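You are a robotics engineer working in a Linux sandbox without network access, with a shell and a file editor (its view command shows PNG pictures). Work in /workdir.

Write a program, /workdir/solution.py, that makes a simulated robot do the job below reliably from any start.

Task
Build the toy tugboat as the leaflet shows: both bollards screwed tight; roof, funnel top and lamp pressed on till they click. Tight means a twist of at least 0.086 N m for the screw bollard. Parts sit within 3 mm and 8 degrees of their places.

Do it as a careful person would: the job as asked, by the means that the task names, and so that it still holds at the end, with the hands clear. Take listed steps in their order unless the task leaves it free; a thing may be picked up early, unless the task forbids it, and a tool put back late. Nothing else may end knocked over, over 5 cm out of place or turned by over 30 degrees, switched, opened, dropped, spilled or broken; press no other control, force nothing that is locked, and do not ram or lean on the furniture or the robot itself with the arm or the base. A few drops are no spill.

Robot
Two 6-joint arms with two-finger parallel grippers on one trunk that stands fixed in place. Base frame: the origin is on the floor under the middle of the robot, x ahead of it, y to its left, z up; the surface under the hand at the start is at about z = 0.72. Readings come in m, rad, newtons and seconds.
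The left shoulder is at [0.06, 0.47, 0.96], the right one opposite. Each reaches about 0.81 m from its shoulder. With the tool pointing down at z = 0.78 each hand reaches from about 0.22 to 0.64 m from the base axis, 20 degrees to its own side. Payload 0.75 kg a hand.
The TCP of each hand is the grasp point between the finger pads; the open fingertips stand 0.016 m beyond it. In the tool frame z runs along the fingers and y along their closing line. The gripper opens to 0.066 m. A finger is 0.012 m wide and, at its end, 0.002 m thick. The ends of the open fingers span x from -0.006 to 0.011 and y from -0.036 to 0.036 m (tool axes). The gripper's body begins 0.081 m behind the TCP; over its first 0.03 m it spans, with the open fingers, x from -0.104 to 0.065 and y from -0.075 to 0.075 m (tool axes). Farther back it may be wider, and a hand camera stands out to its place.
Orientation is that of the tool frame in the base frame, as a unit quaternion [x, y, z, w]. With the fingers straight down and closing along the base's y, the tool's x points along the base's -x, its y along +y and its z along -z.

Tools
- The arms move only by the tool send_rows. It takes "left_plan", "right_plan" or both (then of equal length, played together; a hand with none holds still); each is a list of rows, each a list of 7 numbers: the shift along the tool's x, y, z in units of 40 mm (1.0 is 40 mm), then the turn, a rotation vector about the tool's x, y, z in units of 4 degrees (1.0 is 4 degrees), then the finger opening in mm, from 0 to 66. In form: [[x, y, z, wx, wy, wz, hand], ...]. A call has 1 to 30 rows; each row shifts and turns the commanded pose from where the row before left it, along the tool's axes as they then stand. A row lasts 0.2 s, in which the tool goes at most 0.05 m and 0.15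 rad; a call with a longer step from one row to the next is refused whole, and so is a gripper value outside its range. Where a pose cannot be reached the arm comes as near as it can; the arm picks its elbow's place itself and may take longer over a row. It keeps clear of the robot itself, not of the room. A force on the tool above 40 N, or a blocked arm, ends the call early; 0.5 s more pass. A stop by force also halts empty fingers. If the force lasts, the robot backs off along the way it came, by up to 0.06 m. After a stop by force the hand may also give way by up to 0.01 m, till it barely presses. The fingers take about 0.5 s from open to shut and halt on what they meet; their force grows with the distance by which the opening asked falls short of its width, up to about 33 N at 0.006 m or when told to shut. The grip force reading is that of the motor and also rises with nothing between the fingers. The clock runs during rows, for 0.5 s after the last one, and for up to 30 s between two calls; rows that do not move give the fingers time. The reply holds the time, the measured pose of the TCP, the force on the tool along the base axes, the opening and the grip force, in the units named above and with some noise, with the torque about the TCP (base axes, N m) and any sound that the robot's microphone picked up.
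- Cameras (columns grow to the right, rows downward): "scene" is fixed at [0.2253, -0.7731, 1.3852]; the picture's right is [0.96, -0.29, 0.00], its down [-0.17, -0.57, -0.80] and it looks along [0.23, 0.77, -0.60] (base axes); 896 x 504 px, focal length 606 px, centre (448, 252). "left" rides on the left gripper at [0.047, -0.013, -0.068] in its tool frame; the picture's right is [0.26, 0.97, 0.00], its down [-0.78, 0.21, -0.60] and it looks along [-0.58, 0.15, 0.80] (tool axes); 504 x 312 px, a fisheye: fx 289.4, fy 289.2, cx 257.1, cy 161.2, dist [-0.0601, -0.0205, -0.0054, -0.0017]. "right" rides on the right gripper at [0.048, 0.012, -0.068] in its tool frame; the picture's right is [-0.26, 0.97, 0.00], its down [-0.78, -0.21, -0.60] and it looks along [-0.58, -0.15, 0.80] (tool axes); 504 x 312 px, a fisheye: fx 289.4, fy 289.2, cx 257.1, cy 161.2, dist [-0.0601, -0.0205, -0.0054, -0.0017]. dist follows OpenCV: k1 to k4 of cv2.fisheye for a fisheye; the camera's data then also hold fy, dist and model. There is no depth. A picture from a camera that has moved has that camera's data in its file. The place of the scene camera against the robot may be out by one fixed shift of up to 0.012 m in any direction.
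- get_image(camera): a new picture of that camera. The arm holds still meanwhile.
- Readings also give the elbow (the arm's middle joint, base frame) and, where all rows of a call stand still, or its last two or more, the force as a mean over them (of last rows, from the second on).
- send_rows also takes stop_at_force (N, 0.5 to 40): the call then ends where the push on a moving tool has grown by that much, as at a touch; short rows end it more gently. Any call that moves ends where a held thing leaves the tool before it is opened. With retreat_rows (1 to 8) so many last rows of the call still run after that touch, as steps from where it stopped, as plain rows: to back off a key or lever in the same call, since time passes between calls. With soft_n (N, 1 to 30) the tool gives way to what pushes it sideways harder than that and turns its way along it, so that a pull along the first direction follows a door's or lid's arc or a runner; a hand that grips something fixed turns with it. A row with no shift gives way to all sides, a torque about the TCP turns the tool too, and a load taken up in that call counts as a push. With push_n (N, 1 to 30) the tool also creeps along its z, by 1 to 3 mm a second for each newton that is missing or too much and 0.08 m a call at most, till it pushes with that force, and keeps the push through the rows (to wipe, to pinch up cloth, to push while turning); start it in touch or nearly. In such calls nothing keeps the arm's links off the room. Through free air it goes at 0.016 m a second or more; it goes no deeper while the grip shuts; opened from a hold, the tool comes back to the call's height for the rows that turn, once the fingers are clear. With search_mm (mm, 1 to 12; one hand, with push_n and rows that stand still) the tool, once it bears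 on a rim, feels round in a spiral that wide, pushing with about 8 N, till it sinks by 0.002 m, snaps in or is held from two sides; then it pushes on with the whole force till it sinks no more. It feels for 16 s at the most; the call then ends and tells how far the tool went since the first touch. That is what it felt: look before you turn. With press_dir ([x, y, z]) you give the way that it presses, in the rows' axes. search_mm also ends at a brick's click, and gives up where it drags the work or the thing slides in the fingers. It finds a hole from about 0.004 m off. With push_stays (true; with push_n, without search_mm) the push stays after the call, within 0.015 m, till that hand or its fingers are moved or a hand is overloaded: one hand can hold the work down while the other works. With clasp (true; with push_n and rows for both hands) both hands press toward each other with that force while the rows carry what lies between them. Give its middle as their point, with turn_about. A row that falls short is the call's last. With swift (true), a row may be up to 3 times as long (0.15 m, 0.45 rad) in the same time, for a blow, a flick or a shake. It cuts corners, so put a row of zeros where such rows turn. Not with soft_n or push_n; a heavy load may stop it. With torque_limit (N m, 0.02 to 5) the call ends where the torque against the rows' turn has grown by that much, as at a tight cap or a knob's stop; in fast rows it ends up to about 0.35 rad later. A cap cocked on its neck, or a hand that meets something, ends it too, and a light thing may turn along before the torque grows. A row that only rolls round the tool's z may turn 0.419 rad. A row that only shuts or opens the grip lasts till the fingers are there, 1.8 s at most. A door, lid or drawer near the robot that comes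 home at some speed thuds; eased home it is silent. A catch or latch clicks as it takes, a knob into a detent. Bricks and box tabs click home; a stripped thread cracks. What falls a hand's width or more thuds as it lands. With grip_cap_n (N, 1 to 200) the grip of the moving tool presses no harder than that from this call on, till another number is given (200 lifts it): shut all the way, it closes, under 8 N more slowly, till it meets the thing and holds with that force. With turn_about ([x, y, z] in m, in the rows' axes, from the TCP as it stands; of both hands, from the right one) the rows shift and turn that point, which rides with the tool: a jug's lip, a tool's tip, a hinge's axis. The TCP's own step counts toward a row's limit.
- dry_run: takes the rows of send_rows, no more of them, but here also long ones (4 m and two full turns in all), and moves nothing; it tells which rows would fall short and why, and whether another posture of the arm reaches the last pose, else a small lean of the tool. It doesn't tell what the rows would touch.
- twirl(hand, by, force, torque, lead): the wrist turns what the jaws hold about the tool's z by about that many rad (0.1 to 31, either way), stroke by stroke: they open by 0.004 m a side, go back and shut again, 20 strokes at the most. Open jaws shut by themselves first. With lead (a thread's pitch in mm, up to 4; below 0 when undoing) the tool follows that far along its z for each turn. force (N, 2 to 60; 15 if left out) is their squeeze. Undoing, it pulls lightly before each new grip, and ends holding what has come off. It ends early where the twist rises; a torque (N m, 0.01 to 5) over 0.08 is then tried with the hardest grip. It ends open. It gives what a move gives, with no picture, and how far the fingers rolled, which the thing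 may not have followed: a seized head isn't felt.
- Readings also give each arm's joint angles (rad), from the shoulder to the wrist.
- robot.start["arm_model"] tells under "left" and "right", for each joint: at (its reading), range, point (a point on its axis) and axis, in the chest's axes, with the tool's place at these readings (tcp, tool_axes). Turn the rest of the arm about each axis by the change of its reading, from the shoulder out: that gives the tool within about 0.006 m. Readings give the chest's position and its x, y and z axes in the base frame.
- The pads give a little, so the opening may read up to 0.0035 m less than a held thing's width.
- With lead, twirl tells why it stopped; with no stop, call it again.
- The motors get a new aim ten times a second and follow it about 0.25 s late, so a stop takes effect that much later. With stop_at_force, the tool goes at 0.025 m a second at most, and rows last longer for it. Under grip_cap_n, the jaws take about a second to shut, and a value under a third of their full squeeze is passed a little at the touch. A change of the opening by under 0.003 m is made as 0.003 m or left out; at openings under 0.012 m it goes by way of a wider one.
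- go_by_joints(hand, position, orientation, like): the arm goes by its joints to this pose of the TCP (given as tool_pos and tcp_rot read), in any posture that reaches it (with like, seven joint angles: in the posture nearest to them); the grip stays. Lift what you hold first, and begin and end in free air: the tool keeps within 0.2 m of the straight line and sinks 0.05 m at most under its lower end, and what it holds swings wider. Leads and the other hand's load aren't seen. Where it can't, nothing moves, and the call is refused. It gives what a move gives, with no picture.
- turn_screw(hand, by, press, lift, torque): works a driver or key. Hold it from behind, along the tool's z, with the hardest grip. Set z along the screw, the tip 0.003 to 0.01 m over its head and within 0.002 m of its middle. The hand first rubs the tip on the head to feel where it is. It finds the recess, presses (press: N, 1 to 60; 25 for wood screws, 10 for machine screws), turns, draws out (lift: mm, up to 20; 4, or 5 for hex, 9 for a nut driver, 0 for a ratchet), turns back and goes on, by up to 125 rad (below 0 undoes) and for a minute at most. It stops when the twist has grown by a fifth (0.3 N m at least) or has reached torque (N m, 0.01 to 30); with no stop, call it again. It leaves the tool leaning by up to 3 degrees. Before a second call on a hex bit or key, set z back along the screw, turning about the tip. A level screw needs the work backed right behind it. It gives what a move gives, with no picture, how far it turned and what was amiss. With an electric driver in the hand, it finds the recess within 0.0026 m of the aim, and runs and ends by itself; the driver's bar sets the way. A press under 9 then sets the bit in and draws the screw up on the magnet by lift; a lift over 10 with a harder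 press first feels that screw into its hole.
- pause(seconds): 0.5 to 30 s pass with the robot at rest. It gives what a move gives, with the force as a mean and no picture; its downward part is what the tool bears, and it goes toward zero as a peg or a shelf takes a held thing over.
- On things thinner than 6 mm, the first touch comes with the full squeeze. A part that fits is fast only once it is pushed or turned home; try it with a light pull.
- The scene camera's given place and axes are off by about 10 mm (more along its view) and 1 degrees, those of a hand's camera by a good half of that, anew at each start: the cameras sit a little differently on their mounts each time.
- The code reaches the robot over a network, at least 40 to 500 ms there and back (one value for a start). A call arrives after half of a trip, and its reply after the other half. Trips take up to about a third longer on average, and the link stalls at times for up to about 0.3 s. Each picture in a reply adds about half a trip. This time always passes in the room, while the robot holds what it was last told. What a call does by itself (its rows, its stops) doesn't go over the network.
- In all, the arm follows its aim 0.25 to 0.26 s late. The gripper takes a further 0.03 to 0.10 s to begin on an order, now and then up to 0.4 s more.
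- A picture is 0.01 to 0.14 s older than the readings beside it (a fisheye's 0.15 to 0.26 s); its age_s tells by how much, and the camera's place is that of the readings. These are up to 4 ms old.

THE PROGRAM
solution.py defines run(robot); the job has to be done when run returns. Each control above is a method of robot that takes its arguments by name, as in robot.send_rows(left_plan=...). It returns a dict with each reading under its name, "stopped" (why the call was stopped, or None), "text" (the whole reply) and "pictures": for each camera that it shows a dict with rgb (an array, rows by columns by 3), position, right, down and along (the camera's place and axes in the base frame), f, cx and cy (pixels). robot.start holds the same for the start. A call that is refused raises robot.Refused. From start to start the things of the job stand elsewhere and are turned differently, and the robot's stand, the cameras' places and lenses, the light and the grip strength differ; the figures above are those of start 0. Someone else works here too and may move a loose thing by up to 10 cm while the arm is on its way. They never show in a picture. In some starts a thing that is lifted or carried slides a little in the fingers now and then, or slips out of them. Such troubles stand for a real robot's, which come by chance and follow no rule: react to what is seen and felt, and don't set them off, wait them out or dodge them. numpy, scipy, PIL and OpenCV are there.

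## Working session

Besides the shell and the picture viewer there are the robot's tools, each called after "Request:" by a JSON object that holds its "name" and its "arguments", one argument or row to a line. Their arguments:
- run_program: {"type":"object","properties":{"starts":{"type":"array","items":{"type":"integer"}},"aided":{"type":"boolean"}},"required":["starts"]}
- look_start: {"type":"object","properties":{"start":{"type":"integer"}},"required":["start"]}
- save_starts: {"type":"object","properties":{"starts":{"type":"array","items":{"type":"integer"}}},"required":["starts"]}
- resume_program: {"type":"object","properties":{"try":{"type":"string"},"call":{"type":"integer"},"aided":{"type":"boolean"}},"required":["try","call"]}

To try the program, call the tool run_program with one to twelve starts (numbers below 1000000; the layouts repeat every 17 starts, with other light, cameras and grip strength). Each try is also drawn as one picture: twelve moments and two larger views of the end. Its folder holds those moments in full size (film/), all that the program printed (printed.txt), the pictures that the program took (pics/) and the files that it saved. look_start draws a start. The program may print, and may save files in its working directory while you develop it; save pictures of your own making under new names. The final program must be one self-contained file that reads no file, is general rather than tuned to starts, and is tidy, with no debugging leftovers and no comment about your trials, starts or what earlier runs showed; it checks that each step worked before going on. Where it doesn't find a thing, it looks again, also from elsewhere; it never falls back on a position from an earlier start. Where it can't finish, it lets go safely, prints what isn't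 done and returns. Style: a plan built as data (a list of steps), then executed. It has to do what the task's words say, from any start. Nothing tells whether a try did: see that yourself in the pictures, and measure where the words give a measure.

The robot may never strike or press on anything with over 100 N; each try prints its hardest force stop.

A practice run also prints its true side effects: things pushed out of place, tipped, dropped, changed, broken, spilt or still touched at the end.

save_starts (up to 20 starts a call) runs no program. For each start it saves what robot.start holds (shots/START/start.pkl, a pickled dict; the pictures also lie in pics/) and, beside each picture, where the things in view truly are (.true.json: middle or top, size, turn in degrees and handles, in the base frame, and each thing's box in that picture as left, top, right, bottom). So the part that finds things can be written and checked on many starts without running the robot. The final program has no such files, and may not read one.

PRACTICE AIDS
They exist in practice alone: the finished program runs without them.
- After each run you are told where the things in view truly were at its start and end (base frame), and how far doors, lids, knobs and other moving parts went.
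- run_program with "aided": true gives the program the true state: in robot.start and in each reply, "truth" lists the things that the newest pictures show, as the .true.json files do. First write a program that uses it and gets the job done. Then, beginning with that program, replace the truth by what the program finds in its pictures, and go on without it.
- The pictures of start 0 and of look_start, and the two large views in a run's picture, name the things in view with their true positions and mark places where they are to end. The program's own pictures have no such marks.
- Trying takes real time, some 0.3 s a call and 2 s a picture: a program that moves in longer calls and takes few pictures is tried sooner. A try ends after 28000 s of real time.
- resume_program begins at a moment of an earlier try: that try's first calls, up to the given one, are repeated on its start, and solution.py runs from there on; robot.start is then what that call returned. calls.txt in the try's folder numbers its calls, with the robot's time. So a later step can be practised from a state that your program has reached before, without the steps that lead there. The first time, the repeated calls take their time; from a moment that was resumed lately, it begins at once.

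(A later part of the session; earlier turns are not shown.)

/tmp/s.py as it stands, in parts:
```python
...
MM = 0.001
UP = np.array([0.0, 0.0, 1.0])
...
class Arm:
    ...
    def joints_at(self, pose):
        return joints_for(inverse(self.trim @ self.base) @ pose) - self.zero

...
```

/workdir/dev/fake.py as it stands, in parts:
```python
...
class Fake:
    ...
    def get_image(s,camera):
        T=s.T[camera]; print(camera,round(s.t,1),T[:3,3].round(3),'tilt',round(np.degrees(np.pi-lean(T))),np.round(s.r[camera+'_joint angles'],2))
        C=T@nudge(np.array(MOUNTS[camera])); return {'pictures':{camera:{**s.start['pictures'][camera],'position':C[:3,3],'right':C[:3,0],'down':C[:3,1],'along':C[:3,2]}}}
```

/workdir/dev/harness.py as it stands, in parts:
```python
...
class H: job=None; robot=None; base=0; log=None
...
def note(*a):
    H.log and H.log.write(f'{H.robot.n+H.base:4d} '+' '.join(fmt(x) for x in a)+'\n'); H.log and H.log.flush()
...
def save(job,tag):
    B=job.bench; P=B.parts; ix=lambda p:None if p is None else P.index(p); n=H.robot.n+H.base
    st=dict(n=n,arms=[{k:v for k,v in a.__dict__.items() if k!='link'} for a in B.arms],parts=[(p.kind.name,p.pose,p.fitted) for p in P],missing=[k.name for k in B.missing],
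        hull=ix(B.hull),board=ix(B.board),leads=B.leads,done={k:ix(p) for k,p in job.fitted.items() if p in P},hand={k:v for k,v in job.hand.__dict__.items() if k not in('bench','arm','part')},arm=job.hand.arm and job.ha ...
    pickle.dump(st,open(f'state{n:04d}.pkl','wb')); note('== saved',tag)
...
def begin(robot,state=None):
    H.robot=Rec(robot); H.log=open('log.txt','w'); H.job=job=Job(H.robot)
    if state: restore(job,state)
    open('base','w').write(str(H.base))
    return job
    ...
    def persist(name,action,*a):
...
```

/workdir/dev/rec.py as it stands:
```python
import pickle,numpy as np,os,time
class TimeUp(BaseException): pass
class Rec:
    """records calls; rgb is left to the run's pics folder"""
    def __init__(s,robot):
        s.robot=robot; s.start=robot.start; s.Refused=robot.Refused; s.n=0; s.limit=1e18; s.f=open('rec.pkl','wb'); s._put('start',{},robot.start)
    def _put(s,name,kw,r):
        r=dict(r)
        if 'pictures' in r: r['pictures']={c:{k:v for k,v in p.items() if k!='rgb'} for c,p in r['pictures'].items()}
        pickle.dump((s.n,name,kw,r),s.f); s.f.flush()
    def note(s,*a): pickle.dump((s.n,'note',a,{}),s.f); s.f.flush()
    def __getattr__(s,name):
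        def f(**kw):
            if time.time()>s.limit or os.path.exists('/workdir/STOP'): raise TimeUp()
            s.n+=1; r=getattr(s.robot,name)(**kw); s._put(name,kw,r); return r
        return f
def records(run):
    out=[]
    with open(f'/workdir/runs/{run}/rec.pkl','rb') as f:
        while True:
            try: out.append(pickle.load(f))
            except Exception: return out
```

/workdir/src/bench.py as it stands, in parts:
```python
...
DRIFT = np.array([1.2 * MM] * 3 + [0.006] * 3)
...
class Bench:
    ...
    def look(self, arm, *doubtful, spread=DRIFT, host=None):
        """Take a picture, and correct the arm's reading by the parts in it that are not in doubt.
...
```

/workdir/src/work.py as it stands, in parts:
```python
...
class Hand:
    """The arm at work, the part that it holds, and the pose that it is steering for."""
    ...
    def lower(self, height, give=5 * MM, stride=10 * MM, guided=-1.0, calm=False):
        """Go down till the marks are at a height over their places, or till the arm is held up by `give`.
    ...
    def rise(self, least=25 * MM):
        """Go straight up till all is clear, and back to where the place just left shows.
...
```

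```bash
cd /workdir; sed -n 1,250p src/arm.py
```

```text
from vis import *
# ---------------------------------------------------------------- the arms

SHOULDERS = {"left": (0.06, 0.47, 0.96), "right": (0.06, -0.47, 0.96)}
MOUNTS = {"left": (0.0475, -0.0126, -0.0674, -0.5443, -0.4190, 1.2634),
          "right": (0.0475, 0.0126, -0.0672, -0.4489, -0.5820, 1.7590)}
UPPER_ARM, FOREARM, HAND = np.array([0.06, 0.0, 0.3]), 0.3, 0.1998
TOOL_AXES = np.array([[0.0, 0, 1], [0, 1, 0], [-1, 0, 0]])
JOINT_LOW = np.array([-2.9, -1.5, 0.36, -2.4, 0.26, -2.95])
JOINT_HIGH = np.array([2.9, 1.235, 2.75, 2.4, 2.1, 2.95])
AIM_HIGH = np.array([3.0, 1.212, 3.0, 3.0, 2.18, 3.03])
COMPLIANCE = 1 / np.array([260.0, 380, 330, 110, 55, 15])
GOING_ON, TURNING_BACK = np.array([0.3, 0.06, 0.1]), np.array([6.0, 9, 9])
JIGGLE = np.outer([1, -0.8, 0.55, -0.35, 0], [0, 0, 0, 0.016, 0.016, 0.024])
SWELLING = np.array([0.45, 0.6, 0.7, 0.8, 0.9, 1, 1, 1, 1, 0.85, 0.65, 0.45, 0.25, 0])
WIDE_OPEN = 66 * MM
ROW_UNITS = np.repeat([40 * MM, np.radians(4)], 3)


def linkage(joints):
    """Axes and pivots of the six joints and the tool's pose, all seen from the shoulder."""
    waist = rot_z(joints[0])
    upper = waist @ rot_y(joints[1])
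    fore = upper @ rot_y(joints[2] - np.pi / 2)
    cuff = fore @ rot_x(joints[3]) @ rot_y(joints[4])
    elbow = upper @ UPPER_ARM
    wrist = elbow + fore[:, 0] * FOREARM
    axes = np.array([UP, waist[:, 1], waist[:, 1], fore[:, 0], cuff[:, 1], cuff[:, 0]])
    pivots = np.array([np.zeros(3), np.zeros(3), elbow, wrist, wrist, wrist])
    return axes, pivots, frame(wrist + cuff[:, 0] * HAND, cuff @ rot_x(joints[5]) @ TOOL_AXES)


def jacobian(joints, point=(0, 0, 0)):
    """Shift of a point of the tool and turn of the tool for each joint, in the shoulder's axes."""
    axes, pivots, tool = linkage(joints)
    return np.hstack([cross(axes, carry(tool, point) - pivots), axes]).T


def joints_for(tool):
    """Joint angles for one or many tool poses seen from the shoulder; nan where the arm is too short."""
    x, y, z = tool[..., :3, 0], tool[..., :3, 1], tool[..., :3, 2]
    wrist = tool[..., :3, 3] - z * HAND
    waist, out, up = np.arctan2(wrist[..., 1], wrist[..., 0]), np.hypot(wrist[..., 0], wrist[..., 1]), wrist[..., 2]
    upper, span = np.linalg.norm(UPPER_ARM), np.hypot(out, up)
    cosine = (upper ** 2 + span ** 2 - FOREARM ** 2) / (2 * upper * span)
    rise = np.arctan2(out, up) - np.arccos(np.where(np.abs(cosine) <= 1, cosine, np.nan))
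    shoulder = rise - np.arctan2(UPPER_ARM[0], UPPER_ARM[2])
    dip = np.arctan2(out - upper * np.sin(rise), up - upper * np.cos(rise))
    ahead = np.stack([np.cos(waist) * np.sin(dip), np.sin(waist) * np.sin(dip), np.cos(dip)], -1)
    aside = np.stack([-np.sin(waist), np.cos(waist), 0 * waist], -1)
    roll = np.arctan2((aside * z).sum(-1), -(cross(ahead, aside) * z).sum(-1))
    bend = np.arccos(np.clip((ahead * z).sum(-1), -1, 1))
    twist = np.arctan2((ahead * y).sum(-1), -(ahead * x).sum(-1))
    return np.stack([waist, shoulder, dip - shoulder, roll, bend, twist], -1)


def tool_turn(yaw, tilt):
    """The tool pointing down and tilted toward the heading `yaw`, with its camera behind."""
    return rot_z(yaw) @ rot_y(-tilt) @ np.diag([-1.0, 1, -1])


def eased(count):
    """Fractions of a move that starts and ends gently."""
    speed = np.minimum(np.minimum(np.arange(count) + 0.6, 0.5 * np.arange(count)[::-1] + 0.2), 1.6)
    return np.cumsum(speed) / speed.sum()


def note(*a): pass  #DEV


class Setback(Exception):
    """Something did not work, and the step has to be taken up anew."""


class Arm:
    """One arm with its calibration. It makes up for the lag that friction gives each joint."""

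    def __init__(self, link, side):
        self.link, self.side, self.mirror = link, side, 1 if side == "right" else -1
        self.shoulder = frame(SHOULDERS[side])
        self.nominal_mount = nudge(np.array(MOUNTS[side]))
        self.base, self.zero, self.mount, self.trim = self.shoulder.copy(), np.zeros(6), self.nominal_mount.copy(), np.eye(4)
        self.grip, self.board_colour = WIDE_OPEN, np.array(PAINTS["teal"], float)
        self.way, self.learnt, self.shakes, self.shunned, self.offsets = np.zeros(6), np.zeros((2, 6)), 0, [], []
        self.read(link.reply)
        self.aim = self.joints.copy()
        self.rest = self.joints_at(frame((0.33, -0.47 * self.mirror, 1.0), tool_turn(0, 0)))

    def read(self, reply):
        side, mirror = self.side, self.mirror
        self.angles = np.array(reply[f"{side}_joint angles"])[[0, 1, 3, 4, 5, 6]] * (mirror, 1, 1, mirror, 1, mirror)
        self.joints = self.fused(frame(reply[f"{side}_tool_pos"], Rotation.from_quat(reply[f"{side}_tcp_rot"]).as_matrix()))
        self.opening = reply[f"{side}_opening"]
        self.force = np.array(reply[f"{side}_force"])
        self.twist = np.array(reply[f"{side}_ft_torque"]) @ -linkage(self.joints)[2][:3, 2]

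    def fused(self, reading):
        """The joint angles that agree best with both the coarse joint readings and a reading of the tool's pose."""
        tool, read = linkage(self.angles)[2], inverse(self.shoulder) @ reading
        miss = np.concatenate([read[:3, 3] - tool[:3, 3], vector_of(read[:3, :3] @ tool[:3, :3].T)])
        weight = np.repeat([1 / 0.05, 1 / 1.2], 3)
        slope = jacobian(self.angles) * weight[:, None]
        return self.angles + np.linalg.solve(slope.T @ slope + np.eye(6) / 1.5 ** 2, slope.T @ (miss * weight))

    def photograph(self):
        """Take a picture, and read the joints anew from the camera's given place.

        That place goes with the nominal mount, except in so far as the pictures so far plainly tell otherwise."""
        picture = Picture(self.link.robot.get_image(camera=self.side)["pictures"][self.side])
        self.offsets.append(step_of(inverse(self.shoulder @ linkage(self.joints)[2] @ self.nominal_mount) @ picture.given))
        offset = np.median(self.offsets, 0)
        offset *= np.abs(offset) > np.repeat([MM, 0.004], 3) * (0.7 + 1.3 / np.sqrt(len(self.offsets)))
        self.joints = self.fused(picture.given @ inverse(self.nominal_mount @ nudge(offset)))
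        return picture

    def pose_at(self, joints):
        return self.trim @ self.base @ linkage(joints + self.zero)[2]

    @property
    def pose(self):
        return self.pose_at(self.joints)

    def joints_at(self, pose):
        return joints_for(inverse(self.trim @ self.base) @ pose) - self.zero

    def reaches(self, pose):
        joints = self.joints_at(pose)
        return ((joints > JOINT_LOW) & (joints < JOINT_HIGH)).all(-1)

    def bearing(self, point):
        return np.arctan2(*(point - self.base[:3, 3])[1::-1])

    def lag(self, joints, way):
        """How far each joint comes to rest from its aim after moving the given way."""
        pivots = linkage(joints)[1]
        outward = np.array([np.cos(joints[0]), np.sin(joints[0]), 0])
        load = max((7.4 * pivots[2] + 12.3 * pivots[3]) @ outward + 0.3, 2.0)
        rising = np.array([-4.8, 0.8 * load, 0.5, -3.0, -3.0, -6.0]) * 1e-3 + self.learnt[0]
        falling = np.array([4.8, 4.2 * load, 23.0, 3.5, 4.5, 6.0]) * 1e-3 + self.learnt[1]
        return (rising + falling) / 2 + way * (rising - falling) / 2

    def send(self, aims, **options):
        """Play a series of aims for the joints, one a row."""
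        def step_between(first, second):
            return step_of(inverse(linkage(first)[2]) @ linkage(second)[2])

        stops = [self.aim]
        for aim in np.minimum(aims, AIM_HIGH):
            step = step_between(stops[-1], aim)
            count = int(max(np.linalg.norm(step[:3]) / 0.046, np.linalg.norm(step[3:]) / 0.14)) + 1
            stops.extend(np.linspace(stops[-1], aim, count + 1)[1:])
        for start in range(0, len(stops) - 1, 30):
            some = stops[start:start + 31]
            rows = [[*(step_between(a, b) / ROW_UNITS).tolist(), self.grip / MM] for a, b in zip(some, some[1:])]
            reply = self.link.call("send_rows", **{f"{self.side}_plan": rows}, **options)
            self.aim = some[-1]
            trouble = reply["stopped"] or next((key for key in reply if "out of reach" in key), None)
            if trouble:
                self.aim, self.way = self.joints.copy(), np.zeros(6)
                raise Setback(f"the {self.side} arm was stopped: {trouble}")

    def follow(self, path, free=True, settle=0, **options):
        """Take the joints through a path, one point a row, and wait some rows. Only moves in free air teach the lag."""
        start, held, aim, aims = self.joints, self.joints.copy(), self.aim.copy(), []
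        for k, joints in enumerate(path):
            ahead = path[min(k + 1, len(path) - 1)] - held
            turning = (ahead * self.way <= 0) & (np.abs(ahead) > np.array([1, 2, 3, 1, 1, 2]) * 1e-3)
            self.way = np.where(turning, np.sign(ahead), self.way)
            moving = turning | ((joints - held) * self.way > 1e-5)
            held = np.where(moving, joints, held)
            aim = np.where(moving, joints - self.lag(joints, self.way), aim)
            aims.append(aim)
        self.send(aims + [aim] * settle, **options)
        if free:
            miss = np.clip(self.joints - self.aim - self.lag(self.joints, self.way), -0.01, 0.01)
            moved = np.abs(held - start) > 1e-3
            for row, way in enumerate((1, -1)):
                self.learnt[row] = np.clip(self.learnt[row] + 0.4 * miss * (moved & (self.way == way)), -0.015, 0.015)

    def rows_along(self, way, pace=1.0):
        """Rows of a move through a series of joint angles."""
        poses = [linkage(joints)[2] for joints in way]
        steps = np.array([step_of(inverse(a) @ b) for a, b in zip(poses, poses[1:])])
        gone = np.append(0, np.cumsum(np.max([np.linalg.norm(steps[:, :3], axis=1) / 0.038, np.linalg.norm(steps[:, 3:], axis=1) / 0.13,
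                                              np.abs(np.diff(way, axis=0)).max(1) / 0.2], 0) + 1e-9))
        marks = eased(int(gone[-1] / pace + 2.8)) * gone[-1]
        return np.column_stack([np.interp(marks, gone, angles) for angles in way.T])

    def path_to(self, start, goal, pace=1.0):
        """Rows of a move that is straight in the joints."""
        return self.rows_along(np.linspace(start, goal, 5), pace)

    def lines(self, *goals, pace=1.0):
        """Rows of straight moves of the tool from where it is through some poses."""
        poses = []
        for first, goal in zip((self.pose, *goals), goals):
            turn, shift = vector_of(first[:3, :3].T @ goal[:3, :3]), goal[:3, 3] - first[:3, 3]
            length = max(np.linalg.norm(shift) / 0.02, np.linalg.norm(turn) / 0.1)
            if length > 0.03 or not poses:
                poses += [frame(first[:3, 3] + shift * part, first[:3, :3] @ rot_of(turn * part)) for part in eased(int(length / pace + 2.6))]
        path = self.joints_at(np.array(poses))
        if not ((path > JOINT_LOW - 0.1) & (path < JOINT_HIGH + 0.06)).all():
            raise Setback(f"the {self.side} arm cannot follow its line")
        return path

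    def offset(self, goal, marks):
        """How far some points of the tool are from where they are in `goal`: sideways at most, and upward on average."""
        miss = carry(self.pose, marks) - carry(goal, marks)
        return np.hypot(miss[:, 0], miss[:, 1]).max(), miss[:, 2].mean()

    def steer(self, goal, marks, drop=0.0, circle=0.0):
        """A small, exact move that brings the marks over their places in `goal` and lowers them by `drop`.

        The big joints rather go on the way they last went, as far as their stops allow. The wrist does the rest, with a jiggle
        that beats its friction or, to feel for a hole, in circles of some radius."""
        axes, pose, joints = (self.trim @ self.base)[:3, :3], self.pose, self.joints + self.zero
        slopes = [np.kron(np.eye(2), axes) @ jacobian(joints, mark) for mark in marks]
        across, upward = 1 / np.sqrt(len(marks)), 0.4 if drop else 0.15
        slope = np.vstack([across * each[:2] for each in slopes] + [upward * np.mean(slopes, 0)[2], 0.012 * slopes[0][3:]])
        miss = np.concatenate([0.7 * across * (carry(goal, marks) - carry(pose, marks))[:, :2].ravel(), [-upward * drop],
                               0.012 * vector_of(goal[:3, :3] @ pose[:3, :3].T)])
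        choices = []
        for big in np.ndindex(2, 2, 2):
            some = slope * (*big, 1, 1, 1)
            step = np.linalg.solve(some.T @ some + 1e-5 * np.eye(6), some.T @ miss)
            toll = np.where((step * self.way)[:3] > 0, GOING_ON, TURNING_BACK) @ big
            toll += 20 * (np.mean(slopes, 0)[2] @ step > -drop / 2 and drop > 0)
            toll += 1000 * (step[1] > max(AIM_HIGH[1] + 0.01 - self.joints[1], 0))
            choices.append((np.linalg.norm(slope @ step - miss) ** 2 + toll * MM ** 2, step))
        step = min(choices, key=lambda choice: choice[0])[1]
        way = np.where(step == 0, self.way, np.sign(step)) * (1, 1, 1, 0, 0, 0)
        start = self.aim + self.lag(self.joints, self.way) - self.lag(self.joints, way)
        self.way, self.shakes = way, self.shakes + 1
        wobble = JIGGLE * (-1) ** self.shakes
        if circle:
            turn = np.arange(len(SWELLING)) * 0.42 * np.pi + self.shakes
            roll = np.sin(turn) / max(np.sin(joints[4]), 0.45)
            wobble = np.column_stack([np.zeros((len(turn), 3)), roll, np.cos(turn), 1.5 * np.cos(0.7 * turn) - roll * np.cos(joints[4])])
            wobble *= SWELLING[:, None] * circle / HAND
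        self.send(start + step * np.minimum(np.arange(1, len(wobble) + 1) / 2, 1)[:, None] + wobble)

    def sink(self, point, drop):
        """Lower a point of the tool by the shoulder alone, so that nothing sways; at the shoulder's height it goes straight down."""
        shoulder = np.arange(6) == 1
        way = np.where(shoulder, 1, self.way)
        aim = self.aim + self.lag(self.joints, self.way) - self.lag(self.joints, way) - shoulder * drop / jacobian(self.joints, point)[2, 1]
        self.way = way
        self.send([(self.aim + aim) / 2, aim, aim])

    def push(self, pose, point, force):
```

View /workdir/runs/051_start131/film.png

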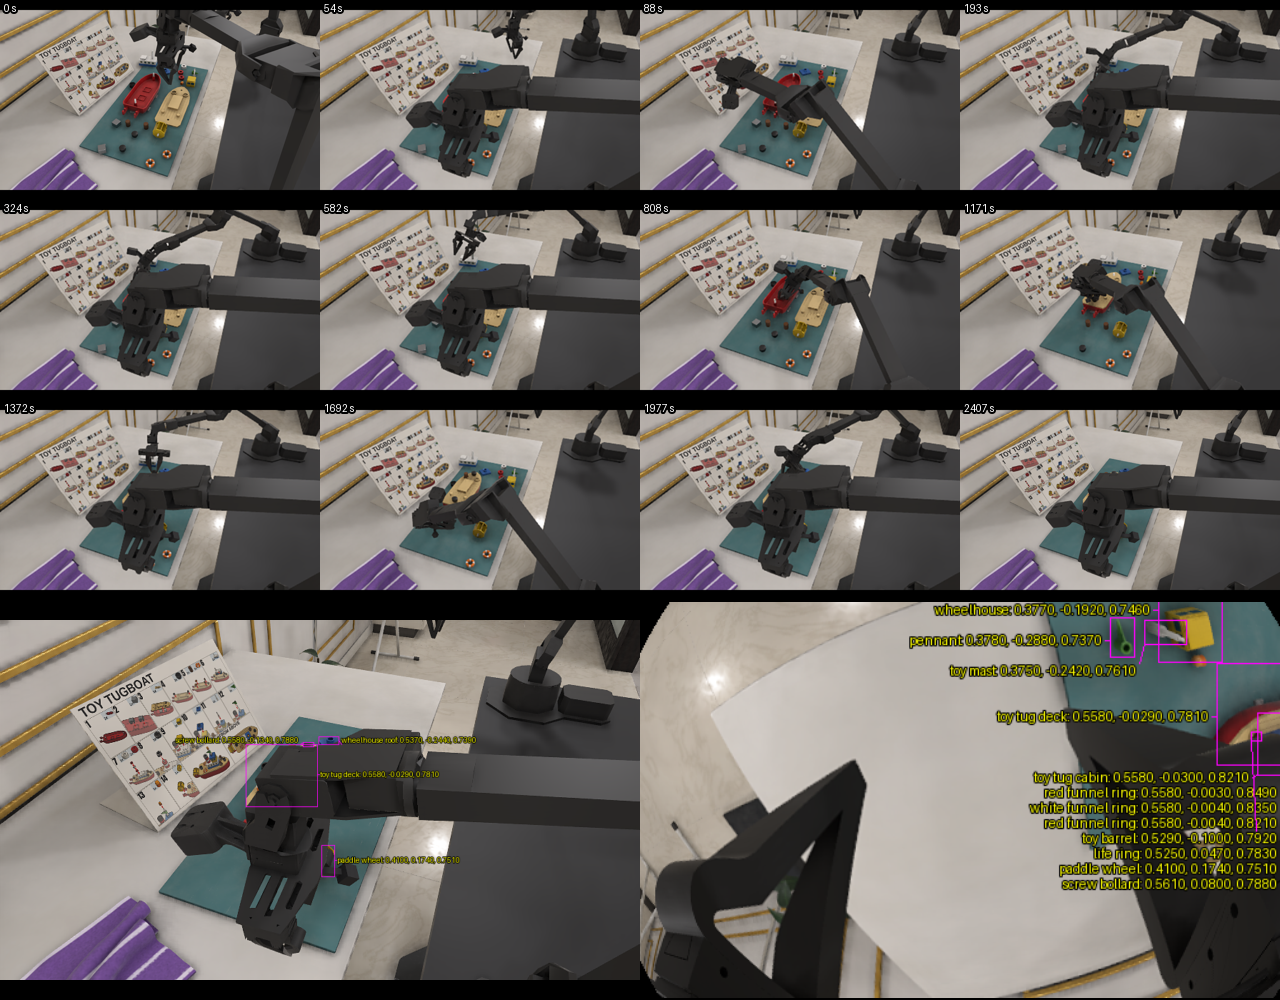

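```bash
cd /workdir; for r in 033_start46 034_start29 029_start12; do echo == $r; grep -n -E "push|setback|time " runs/$r/log.txt | head -40; done; echo; awk '/funnel top push/{c++} c>=1&&c<=3' runs/033_start46/log.txt | head -80
```

```text
== 033_start46
20:  78 time survey 104 real 145 cpu 20
22:  78 funnel top push right 46.34 [8.0 -34.7 13.9] [3.8 -21.7 0.0] toll 78.93 at [0.3 -1.5 6.7]
35:  95   pushed -2.30 11.24 [3.3 0.8 1.4]
38: 107 funnel top push right 44.73 [7.7 -34.6 14.2] [3.8 -21.7 0.0] toll 47.95 at [0.3 -1.6 6.7]
46: 117   pushed -1.96 1.96 [2.2 1.6 -0.2]
49: 129 funnel top push right 44.73 [7.7 -34.6 14.2] [3.8 -21.7 0.0] toll 51.51 at [0.3 -1.6 6.7]
58: 140   pushed -3.23 3.97 [-1.4 -1.9 0.8]
61: 152 funnel top push right 55.22 [11.7 -41.8 0.1] [-25.7 -30.6 0.0] toll 9.92 at [12.8 15.2 14.3]
72: 165   pushed 4.17 5.84 [3.1 0.5 3.9]
75: 177 funnel top push right 33.37 [-4.8 -33.9 6.1] [-6.9 -39.4 0.0] toll 3.43 at [2.6 14.9 16.1]
89: 194   pushed 0.11 1.75 [1.3 1.0 -0.5]
92: 206 funnel top push right 47.93 [-2.9 -36.7 11.5] [26.8 -22.5 0.0] toll 6.81 at [-14.0 11.8 8.3]
103: 219   pushed 1.85 2.96 [-2.3 -0.1 5.1]
106: 231 time clearing the way 490 real 784 cpu 169
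131: 258 time aft ballast weight 536 real 835 cpu 171
174: 305 time fore ballast weight 611 real 946 cpu 174
186: 319 !! setback deck injected drop
225: 375 time deck 720 real 1089 cpu 180
302: 612 !! setback aft bollard the bollard did not come tight
318: 651 time aft bollard 1150 real 2209 cpu 185
395: 850 time fore bollard 1490 real 2812 cpu 190
400: 855 !! setback port barrel the barrel is not where it was
445: 918 time port barrel 1597 real 2942 cpu 199
473: 948 time starboard barrel 1648 real 3020 cpu 201
503: 979 time port life ring 1700 real 3103 cpu 204
537:1012 time starboard life ring 1756 real 3194 cpu 207
567:1051 !! setback cabin the right arm was stopped: stopped in row 12 (right hand): the held thing left the tool; the commanded pose is now the measured one
574:1073 !! setback cabin there is no way to grip the cabin
576:1074 !! setback cabin there is no way to grip the cabin
578:1075 !! setback cabin there is no way to grip the cabin
580:1076 !! setback cabin there is no way to grip the cabin
582:1077 !! setback cabin there is no way to grip the cabin
584:1078 !! setback cabin there is no way to grip the cabin
586:1079 time cabin 1906 real 3370 cpu 247
617:1112 time paddle wheel 1959 real 3445 cpu 249
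630:1128 time inspection 1988 real 3470 cpu 251
632:1133 time winding up 1997 real 3477 cpu 251
== 034_start29
20:  78 time survey 118 real 142 cpu 16
22:  78 time clearing the way 118 real 143 cpu 17
58: 112 time deck 190 real 253 cpu 20
71: 126 !! setback cabin injected drop
102: 167 time cabin 308 real 403 cpu 37
132: 193 time wheelhouse 355 real 471 cpu 39
144: 208 !! setback roof injected drop
150: 226 roof push right 24.37 [9.1 33.2 13.2] [-37.6 -13.7 0.0] toll 1.57 at [27.2 9.9 14.4]
161: 239   pushed 2.87 5.52 [5.2 0.4 4.2]
288: 349 !! setback roof the roof did not go in
299: 358 !! setback roof something is in the way of the roof
323: 384 !! setback roof the right arm was stopped: stopped in row 18 (right hand): the held thing left the tool; the commanded pose is now the measured one
327: 396 roof push left 27.99 [-2.5 33.3 12.6] [-30.3 -17.5 0.0] toll 1.55 at [25.3 14.6 23.6]
337: 410   pushed 0.04 0.90 [-0.5 1.2 0.3]
397: 481 time roof 988 real 1745 cpu 118
428: 508 time mast 1039 real 1809 cpu 120
464: 543 time pennant 1104 real 1909 cpu 124
558: 624 time lamp 1250 real 2146 cpu 129
568: 638 time inspection 1279 real 2173 cpu 132
570: 643 time winding up 1291 real 2182 cpu 132
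== 029_start12
20:  79 time survey 110 real 167 cpu 25
22:  79 funnel top push right 40.00 [-0.7 34.4 14.2] [-3.8 -21.7 0.0] toll 21.20 at [-1.0 -5.7 6.5]
26:  89   pushed 4.74 [-0.8 -0.1 3.4] [5.1 3.7 -2.1]
29: 101 funnel top push right 40.00 [-0.7 34.4 14.2] [-3.8 -21.7 0.0] toll 21.50 at [-1.0 -5.7 6.5]
35: 111   pushed 8.06 [-0.3 1.7 6.4] [4.7 2.9 -0.9]
38: 123 time clearing the way 229 real 411 cpu 106
49: 137 !! setback aft ballast weight the left arm was stopped: stopped in row 9 (left hand): the held thing left the tool; the commanded pose is now the measured one
73: 173 time aft ballast weight 343 real 514 cpu 111
118: 226 time fore ballast weight 429 real 594 cpu 115
148: 269 time deck 501 real 661 cpu 119
158: 282 !! setback aft bollard the left arm was stopped: stopped in row 4 (left hand): the held thing left the tool; the commanded pose is now the measured one
216: 463 time aft bollard 839 real 1178 cpu 127
282: 637 time fore bollard 1173 real 1742 cpu 133
323: 687 time port barrel 1252 real 1849 cpu 140
347: 714 time starboard barrel 1298 real 1906 cpu 143
373: 743 time port life ring 1344 real 1969 cpu 146
398: 767 time starboard life ring 1380 real 2023 cpu 149
408: 780 !! setback cabin the right arm was stopped: stopped in row 5 (right hand): the held thing left the tool; the commanded pose is now the measured one
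465: 997 !! setback cabin no cabin is to be seen
521:1214 !! setback cabin no cabin is to be seen
523:1215 time cabin 2280 real 2914 cpu 352
552:1247 time paddle wheel 2329 real 2972 cpu 354
565:1265 time inspection 2360 real 2995 cpu 357
567:1270 time winding up 2370 real 3000 cpu 357

  78 funnel top push right 46.34 [8.0 -34.7 13.9] [3.8 -21.7 0.0] toll 78.93 at [0.3 -1.5 6.7]
  83   look 0.95 trim [-0.8 -0.6 -0.3 0.1 -0.1 -0.2] part 1.25/123 [0.0 -0.1 -0.0 -0.0 -0.0 0.0] None/boat/[-0.6 0.9 0.2] o0083
  85     steer 0.00 0.00 [-0.9 1.1 12.2] 1.44 owed 0.00 F [-1.1 -1.2 0.1]
  86     steer 0.00 0.00 [1.4 -0.7 11.9] 1.59 owed 0.00 F [-3.9 -2.8 1.3]
  87     steer 0.00 0.00 [-0.9 -0.6 10.2] 1.08 owed 0.00 F [-2.5 -2.2 0.9]
  88     steer 10.00 0.00 [0.6 0.7 2.3] 0.95 owed 2.15 F [-3.3 -2.6 1.4]
  89     steer 1.50 0.00 [0.6 1.2 1.5] 1.32 owed 2.82 F [-3.7 -2.4 2.7]
  90     steer 1.50 0.00 [1.1 0.5 1.8] 1.25 owed 4.32 F [-1.2 -1.4 1.1]
  91     steer 1.50 0.00 [1.3 -0.3 -0.2] 1.29 owed 0.00 F [1.1 -0.6 1.5]
  92     steer -0.19 0.00 [-0.7 5.4 0.7] 5.44 owed 0.00 F [0.5 -0.4 4.7]
  93     steer 0.74 0.00 [-3.1 9.0 2.7] 9.53 owed 0.74 F [1.4 2.1 3.3]
  94     steer 2.74 0.00 [-3.8 14.5 5.4] 15.00 owed 3.48 F [3.1 5.8 6.9]
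  95     steer 1.52 0.00 [4.4 -10.3 -2.3] 11.24 owed 0.00 F [3.3 0.8 1.4]
  95   pushed -2.30 11.24 [3.3 0.8 1.4]
 107   seek [662.6 -89.7 743.0] [funnel top] o0107 o0107 o0107
 107   found funnel top 1.26 [658.7 -68.1 736.3] 0.00
 107 funnel top push right 44.73 [7.7 -34.6 14.2] [3.8 -21.7 0.0] toll 47.95 at [0.3 -1.6 6.7]
 110   look 0.95 trim [-0.9 -0.7 -0.7 0.0 -0.2 -0.2] part 1.29/157 [0.2 -0.1 -0.0 0.0 -0.0 0.0] None/boat/[-0.2 -0.1 -1.1] o0110
 112     steer 10.00 0.00 [1.7 0.6 2.2] 1.83 owed 1.16 F [1.2 1.1 -0.1]
 113     steer 1.50 0.00 [-0.7 0.1 -0.2] 0.76 owed 0.00 F [-2.5 -2.5 2.3]
 114     steer -0.20 0.00 [-0.2 4.5 0.8] 4.48 owed 0.00 F [0.9 0.1 -0.1]
 115     steer 0.83 0.00 [-1.6 6.5 0.4] 6.72 owed 0.37 F [-1.9 -0.4 3.4]
 116     steer 0.37 0.00 [-2.1 4.7 -0.1] 5.15 owed 0.26 F [0.1 0.1 3.8]
 117     steer -0.11 0.00 [-0.0 -2.0 -2.0] 1.96 owed 0.00 F [2.2 1.6 -0.2]
 117   pushed -1.96 1.96 [2.2 1.6 -0.2]
 129   seek [662.7 -89.9 743.0] [funnel top] o0129 o0129 o0129
 129   found funnel top 1.24 [659.0 -69.6 736.3] 0.00
 129 funnel top push right 44.73 [7.7 -34.6 14.2] [3.8 -21.7 0.0] toll 51.51 at [0.3 -1.6 6.7]
 132   look 0.95 trim [-0.9 -0.6 -0.7 0.1 -0.2 -0.2] part 1.28/157 [0.3 0.2 -0.0 0.0 -0.0 -0.0] None/boat/[-0.2 -0.1 -1.2] o0132
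 134     steer 0.00 0.00 [-0.6 0.8 11.1] 0.95 owed 0.00 F [-2.9 -0.9 1.3]
 135     steer 10.00 0.00 [-0.1 0.3 1.6] 0.34 owed 0.50 F [-3.3 -3.2 1.0]
 136     steer 1.50 0.00 [0.1 0.6 0.4] 0.57 owed 0.80 F [1.3 0.2 0.8]
 137     steer 0.44 0.00 [-1.0 3.9 0.4] 4.05 owed 1.18 F [-1.5 -0.5 1.3]
 138     steer 0.38 0.00 [-2.2 8.0 0.4] 8.24 owed 1.56 F [-0.7 -1.1 4.6]
 139     steer 0.39 0.00 [-2.3 5.0 -0.1] 5.49 owed 1.50 F [0.3 1.6 2.6]
 140     steer -0.06 0.00 [0.9 -3.9 -3.2] 3.97 owed 0.00 F [-1.4 -1.9 0.8]
 140   pushed -3.23 3.97 [-1.4 -1.9 0.8]
 152   seek [663.1 -91.1 743.0] [funnel top] o0152 o0152 o0152
 152   found funnel top 1.20 [661.2 -95.5 743.9] 90.00
```

```bash
cd /workdir; grep -n -i -B1 -A8 "FUNNEL_TOP\b\|hollow" src/parts.py | head -120; grep -n "FINGERS\b" src/*.py | head; cat dev/recon.py | head -60
```

```text
145-
146:    def __init__(self, name, shape, repeats=1, pinches=(), tumbles=(), flips=False, rolls=False, swivels=False, hollow=0.0):
147:        self.name, self.shape, self.repeats, self.pinches, self.hollow = name, shape.done(), repeats, pinches, hollow * MM
148-        self.swivels, self.turns_that_count = swivels, np.array([1, not rolls, repeats != ROUND])
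149-        self.twins = [frame(rot=rot_z(k * 2 * np.pi / repeats)) for k in range(repeats)]
150-        if flips:
151-            self.twins += [twin @ frame(UP * self.shape.high[2], rot_x(np.pi)) for twin in self.twins]
152-        self.rests = [frame(-UP * (self.shape.vertices @ turn[2]).min(), turn) for turn in (np.eye(3), *tumbles)]
153-
154-
155-class Part:
--
190-              ROUND, [Pinch((0, 0, 17), 19.4)], [ON_SIDE], True)
191:LIFE_RING = Kind("life ring", life_ring_shape(), ROUND, [Pinch((0, 0, 7.5), 32.0)], [ON_SIDE], True, hollow=8.0)
192-CABIN_BOX = Kind("cabin", cabin_shape(), 1, [Pinch((0, 0, 24), 55.7, (0, 180)), Pinch((POST, 0, 56), 11.5, ANY_WAY, 3.0)],
193-                 [ON_EDGE, ON_EDGE.T, ON_SIDE, ON_SIDE.T, rot_x(2.01), rot_x(-2.01), rot_y(2.55), rot_y(-1.94)])
194-RED_RING, WHITE_RING = (Kind(f"{paint} funnel ring", Shape().tube(6.5, 14.8, 0, RING, paint), ROUND,
195:                             [Pinch((0, 0, 8.5), 29.6)], [ON_SIDE], True, hollow=6.5) for paint in ("red", "white"))
196:FUNNEL_TOP = Kind("funnel top", Shape().turned([(15.77, 0), (15.77, 16.6), (12.5, 16.6), (12.5, 12.4)], "black"),
197:                  ROUND, [Pinch((0, 0, 9), 31.5)], [ON_SIDE, OVER], hollow=12.5)
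198-WHEELHOUSE = Kind("wheelhouse", house_shape(), 2, [Pinch((0, 0, 21), 47.8), Pinch((0, 0, 21), 42.0, (90,))], [ON_SIDE, ON_EDGE, OVER])
199-ROOF_PLATE = Kind("roof", Shape().box((-22.8, 22.8), (-25.75, 25.75), (0, ROOF), "blue").tube(7.3, 10.6, ROOF, 22.3, "blue"), 2,
200-                  [Pinch((0, 0, 7.5), 51.5), Pinch((0, 0, 7.5), 45.6, (90,)), Pinch((0, 0, 17.5), 21.2, ANY_WAY[:12], 3.0)],
201-                  [OVER, ON_SIDE, ON_EDGE, rot_y(2.37), rot_x(2.48)])
202-MAST = Kind("mast", Shape().turned([(7, 0), (7, 26), (3.64, 26), (3.64, 57.2), (2.24, 57.2), (2.24, 65.2), (1, 66.7)], "white"),
203-            ROUND, [Pinch((0, 0, 19.5), 14.0)], [ON_SIDE])
204-PENNANT = Kind("pennant", Shape().tube(4.15, 7, 0, 17.6, "green").prism([(6.5, 0.3), (31.7, 9), (6.5, 17.5)], -1, 1, "green",
205-                                                                      spot(rot=ON_EDGE)),
--
212-
213:KIT = [CABIN_BOX, WHEEL, WHEELHOUSE, ROOF_PLATE, WEIGHT, WEIGHT, FUNNEL_TOP, RED_RING, RED_RING, WHITE_RING, LIFE_RING,
214-       LIFE_RING, BARREL, BARREL, BOLLARD, BOLLARD, MAST, PENNANT, LAMP]
src/parts.py:129:FINGERS = {side: finger_shape(side) for side in (-1, 1)}
src/plan.py:8:FINGER_END = np.concatenate([np.linspace(*FINGERS[1].vertices[edge], 100) for edge in FINGERS[1].edges[FINGERS[1].sharp]])
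src/scene.py:27:    def hand(self, shapes=FINGERS):
src/scene.py:40:            masks = [np.isfinite(self.sketch(self.hand(shapes))[0]).repeat(3, 0).repeat(3, 1) for shapes in (KNUCKLES, FINGERS)]
src/scene.py:68:        fingers = [(shape, frame((0, side * shot.opening / 2, 0))) for side, shape in FINGERS.items()]
src/space.py:11:FINGER_POINTS, KNUCKLE_POINTS = FINGERS[1].skin(3 * MM), Shape().box(*KNUCKLE, "finger").done().skin(9 * MM)
"""rebuild a state for an unaided try: python3 recon.py RUN picture firstundone"""
from emu import *
run,pic,first=sys.argv[1],int(sys.argv[2]),sys.argv[3]
nums=sorted(int(os.path.basename(f).split('_')[0]) for f in glob.glob(f'/workdir/runs/{run}/pics/*.png') if not os.path.basename(f).startswith('000_'))
calls=[int(l.split()[0]) for l in open(f'/workdir/runs/{run}/calls.txt') if 'get_image' in l]; print(len(nums),len(calls),'call',calls[nums.index(pic)])
job=emulate(run,'/tmp/recon'); B=job.bench; B.check=lambda d:None; B.seek=lambda everywhere=False:None
if first=='none': B.search=lambda *a,**k:[]
job.survey()
for s in STEPS:
    if s.name==first: break
    if B.loose(s.kind): p=B.loose(s.kind)[0]
    else: p=Part(s.kind,np.eye(4)); B.add(p)
    p.pose,p.fitted=job.seat(s),True; job.fitted[s.name]=p
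print([(p.kind.name,(p.middle/MM).round()) for p in B.parts if not p.fitted],[k.name for k in B.missing])
H.robot.n=calls[nums.index(pic)]; save(job,'x'); os.system(f'mv /tmp/recon/state{H.robot.n:04d}.pkl /workdir/dev/recon_{run}.pkl')
```

```bash
cd /workdir; cat > solution.py <<'E'
import sys; sys.path[:0]=['/workdir/dev']
from harness import *
def run(robot):
    job=begin(robot); H.robot.limit=time.time()+16*60
    real=Hand.push; lower=Hand.lower; rise=Hand.rise; on=[]
    def push(self,part,stroke):
        note('  stroke',stroke.depth/MM,stroke.extra,stroke.opening/MM,self.bench.arms[0].joints_at(stroke.tool)*1.0+0.0 if 0 else str(stroke.arm.joints_at(stroke.tool).round(2)),'part',part.middle/MM)
        on.append(1)
        try: real(self,part,stroke)
        finally: on.clear()
    def snap(self,tag):
        shot=self.bench.look(self.arm,spread=DRIFT/100) if 0 else None
        pic=self.arm.link.robot.get_image(camera=self.arm.side)['pictures'][self.arm.side]
        cv2.imwrite(f's{H.robot.n:04d}_{tag}.jpg',np.asarray(pic['rgb'])[...,::-1]); note('   snap',tag,str(self.arm.joints.round(3)),str(self.arm.aim.round(3)))
    def lower2(self,*a,**k):
        lower(self,*a,**k)
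        if on: snap(self,'down')
    def rise2(self,*a,**k):
        if on: snap(self,'end')
        rise(self,*a,**k)
    Hand.push,Hand.lower,Hand.rise=push,lower2,rise2
    try:
        job.persist('survey',job.survey); save(job,'survey')
        job.persist('clearing the way',job.clear_the_way); save(job,'clear')
    except TimeUp: print('TIME UP')
E
```

```text
(no output)
```

Request:
{"name": "run_program", "arguments": {
  "starts": [131,46],
  "aided": true
}}

```text
start 131: the program ran to its end; ended at 647 s after 274 calls; force stops 0; side effects: none; picture: runs/052_start131/film.png
truly, at the start (base frame, m): ballast weight middle [0.583, 0.328, 0.738], turned 35.0 degrees; ballast weight middle [0.597, 0.194, 0.738], turned 165.0 degrees; toy tug deck middle [0.405, -0.015, 0.737], turned -89.0 degrees; toy tug cabin middle [0.66, -0.298, 0.771], turned 9.0 degrees; wheelhouse middle [0.377, -0.192, 0.746], turned 6.0 degrees; red funnel ring middle [0.437, -0.22, 0.735], turned -82.0 degrees; white funnel ring middle [0.455, -0.329, 0.735], turned -89.0 degrees; red funnel ring middle [0.455, -0.267, 0.735], turned -95.0 degrees; toy mast middle [0.375, -0.242, 0.761], turned -83.0 degrees; pennant middle [0.378, -0.288, 0.737], turned 0.0 degrees; life ring middle [0.393, 0.318, 0.733], turned -174.0 degrees; toy barrel middle [0.55, 0.18, 0.742], turned 100.0 degrees; life ring middle [0.35, 0.262, 0.733], turned -70.0 degrees; toy barrel middle [0.474, 0.167, 0.742], turned 50.0 degrees; paddle wheel middle [0.41, 0.174, 0.751], turned -176.0 degrees; screw bollard middle [0.512, 0.3, 0.738], turned -44.0 degrees
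truly, at the end (base frame, m): ballast weight middle [0.583, 0.328, 0.738], turned 35.0 degrees; ballast weight middle [0.597, 0.194, 0.738], turned 165.0 degrees; toy tug deck middle [0.405, -0.015, 0.737], turned -89.0 degrees; toy tug cabin middle [0.66, -0.298, 0.771], turned 9.0 degrees; wheelhouse middle [0.377, -0.192, 0.746], turned 6.0 degrees; red funnel ring middle [0.437, -0.22, 0.735], turned -82.0 degrees; white funnel ring middle [0.455, -0.329, 0.735], turned -89.0 degrees; red funnel ring middle [0.455, -0.267, 0.735], turned -95.0 degrees; toy mast middle [0.375, -0.242, 0.761], turned -83.0 degrees; life ring middle [0.393, 0.318, 0.733], turned -174.0 degrees; toy barrel middle [0.55, 0.18, 0.742], turned 100.0 degrees; life ring middle [0.35, 0.262, 0.733], turned -70.0 degrees; toy barrel middle [0.474, 0.167, 0.742], turned 50.0 degrees; paddle wheel middle [0.41, 0.174, 0.751], turned -176.0 degrees; screw bollard middle [0.512, 0.3, 0.738], turned -44.0 degrees; screw bollard middle [0.499, 0.222, 0.738], turned 131.0 degrees
TIME UP

start 46: the program ran to its end; ended at 642 s after 276 calls; force stops 0; side effects: none; picture: runs/052_start46/film.png
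truly, at the start (base frame, m): ballast weight middle [0.583, 0.328, 0.738], turned 35.0 degrees; ballast weight middle [0.597, 0.194, 0.738], turned 165.0 degrees; toy tug deck middle [0.405, -0.015, 0.737], turned -89.0 degrees; toy tug cabin middle [0.66, -0.298, 0.771], turned 9.0 degrees; wheelhouse middle [0.377, -0.192, 0.746], turned 6.0 degrees; red funnel ring middle [0.437, -0.22, 0.735], turned -82.0 degrees; white funnel ring middle [0.455, -0.329, 0.735], turned -89.0 degrees; red funnel ring middle [0.455, -0.267, 0.735], turned -95.0 degrees; toy mast middle [0.375, -0.242, 0.761], turned -83.0 degrees; pennant middle [0.378, -0.288, 0.737], turned 0.0 degrees; life ring middle [0.393, 0.318, 0.733], turned -174.0 degrees; toy barrel middle [0.55, 0.18, 0.742], turned 100.0 degrees; life ring middle [0.35, 0.262, 0.733], turned -70.0 degrees; toy barrel middle [0.474, 0.167, 0.742], turned 50.0 degrees; paddle wheel middle [0.41, 0.174, 0.751], turned -176.0 degrees; screw bollard middle [0.512, 0.3, 0.738], turned -44.0 degrees
truly, at the end (base frame, m): ballast weight middle [0.583, 0.328, 0.738], turned 36.0 degrees; ballast weight middle [0.597, 0.194, 0.738], turned 165.0 degrees; toy tug deck middle [0.405, -0.015, 0.737], turned -89.0 degrees; toy tug cabin middle [0.66, -0.298, 0.771], turned 9.0 degrees; wheelhouse middle [0.377, -0.192, 0.746], turned 6.0 degrees; red funnel ring middle [0.437, -0.22, 0.735], turned -82.0 degrees; white funnel ring middle [0.455, -0.329, 0.735], turned -89.0 degrees; red funnel ring middle [0.455, -0.267, 0.735], turned -95.0 degrees; toy mast middle [0.375, -0.242, 0.761], turned -83.0 degrees; pennant middle [0.378, -0.288, 0.737], turned 0.0 degrees; life ring middle [0.393, 0.318, 0.733], turned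 -174.0 degrees; toy barrel middle [0.55, 0.18, 0.742], turned 100.0 degrees; life ring middle [0.35, 0.262, 0.733], turned -70.0 degrees; toy barrel middle [0.474, 0.167, 0.742], turned 50.0 degrees; paddle wheel middle [0.41, 0.174, 0.751], turned -176.0 degrees; screw bollard middle [0.512, 0.3, 0.738], turned -44.0 degrees
TIME UP
```

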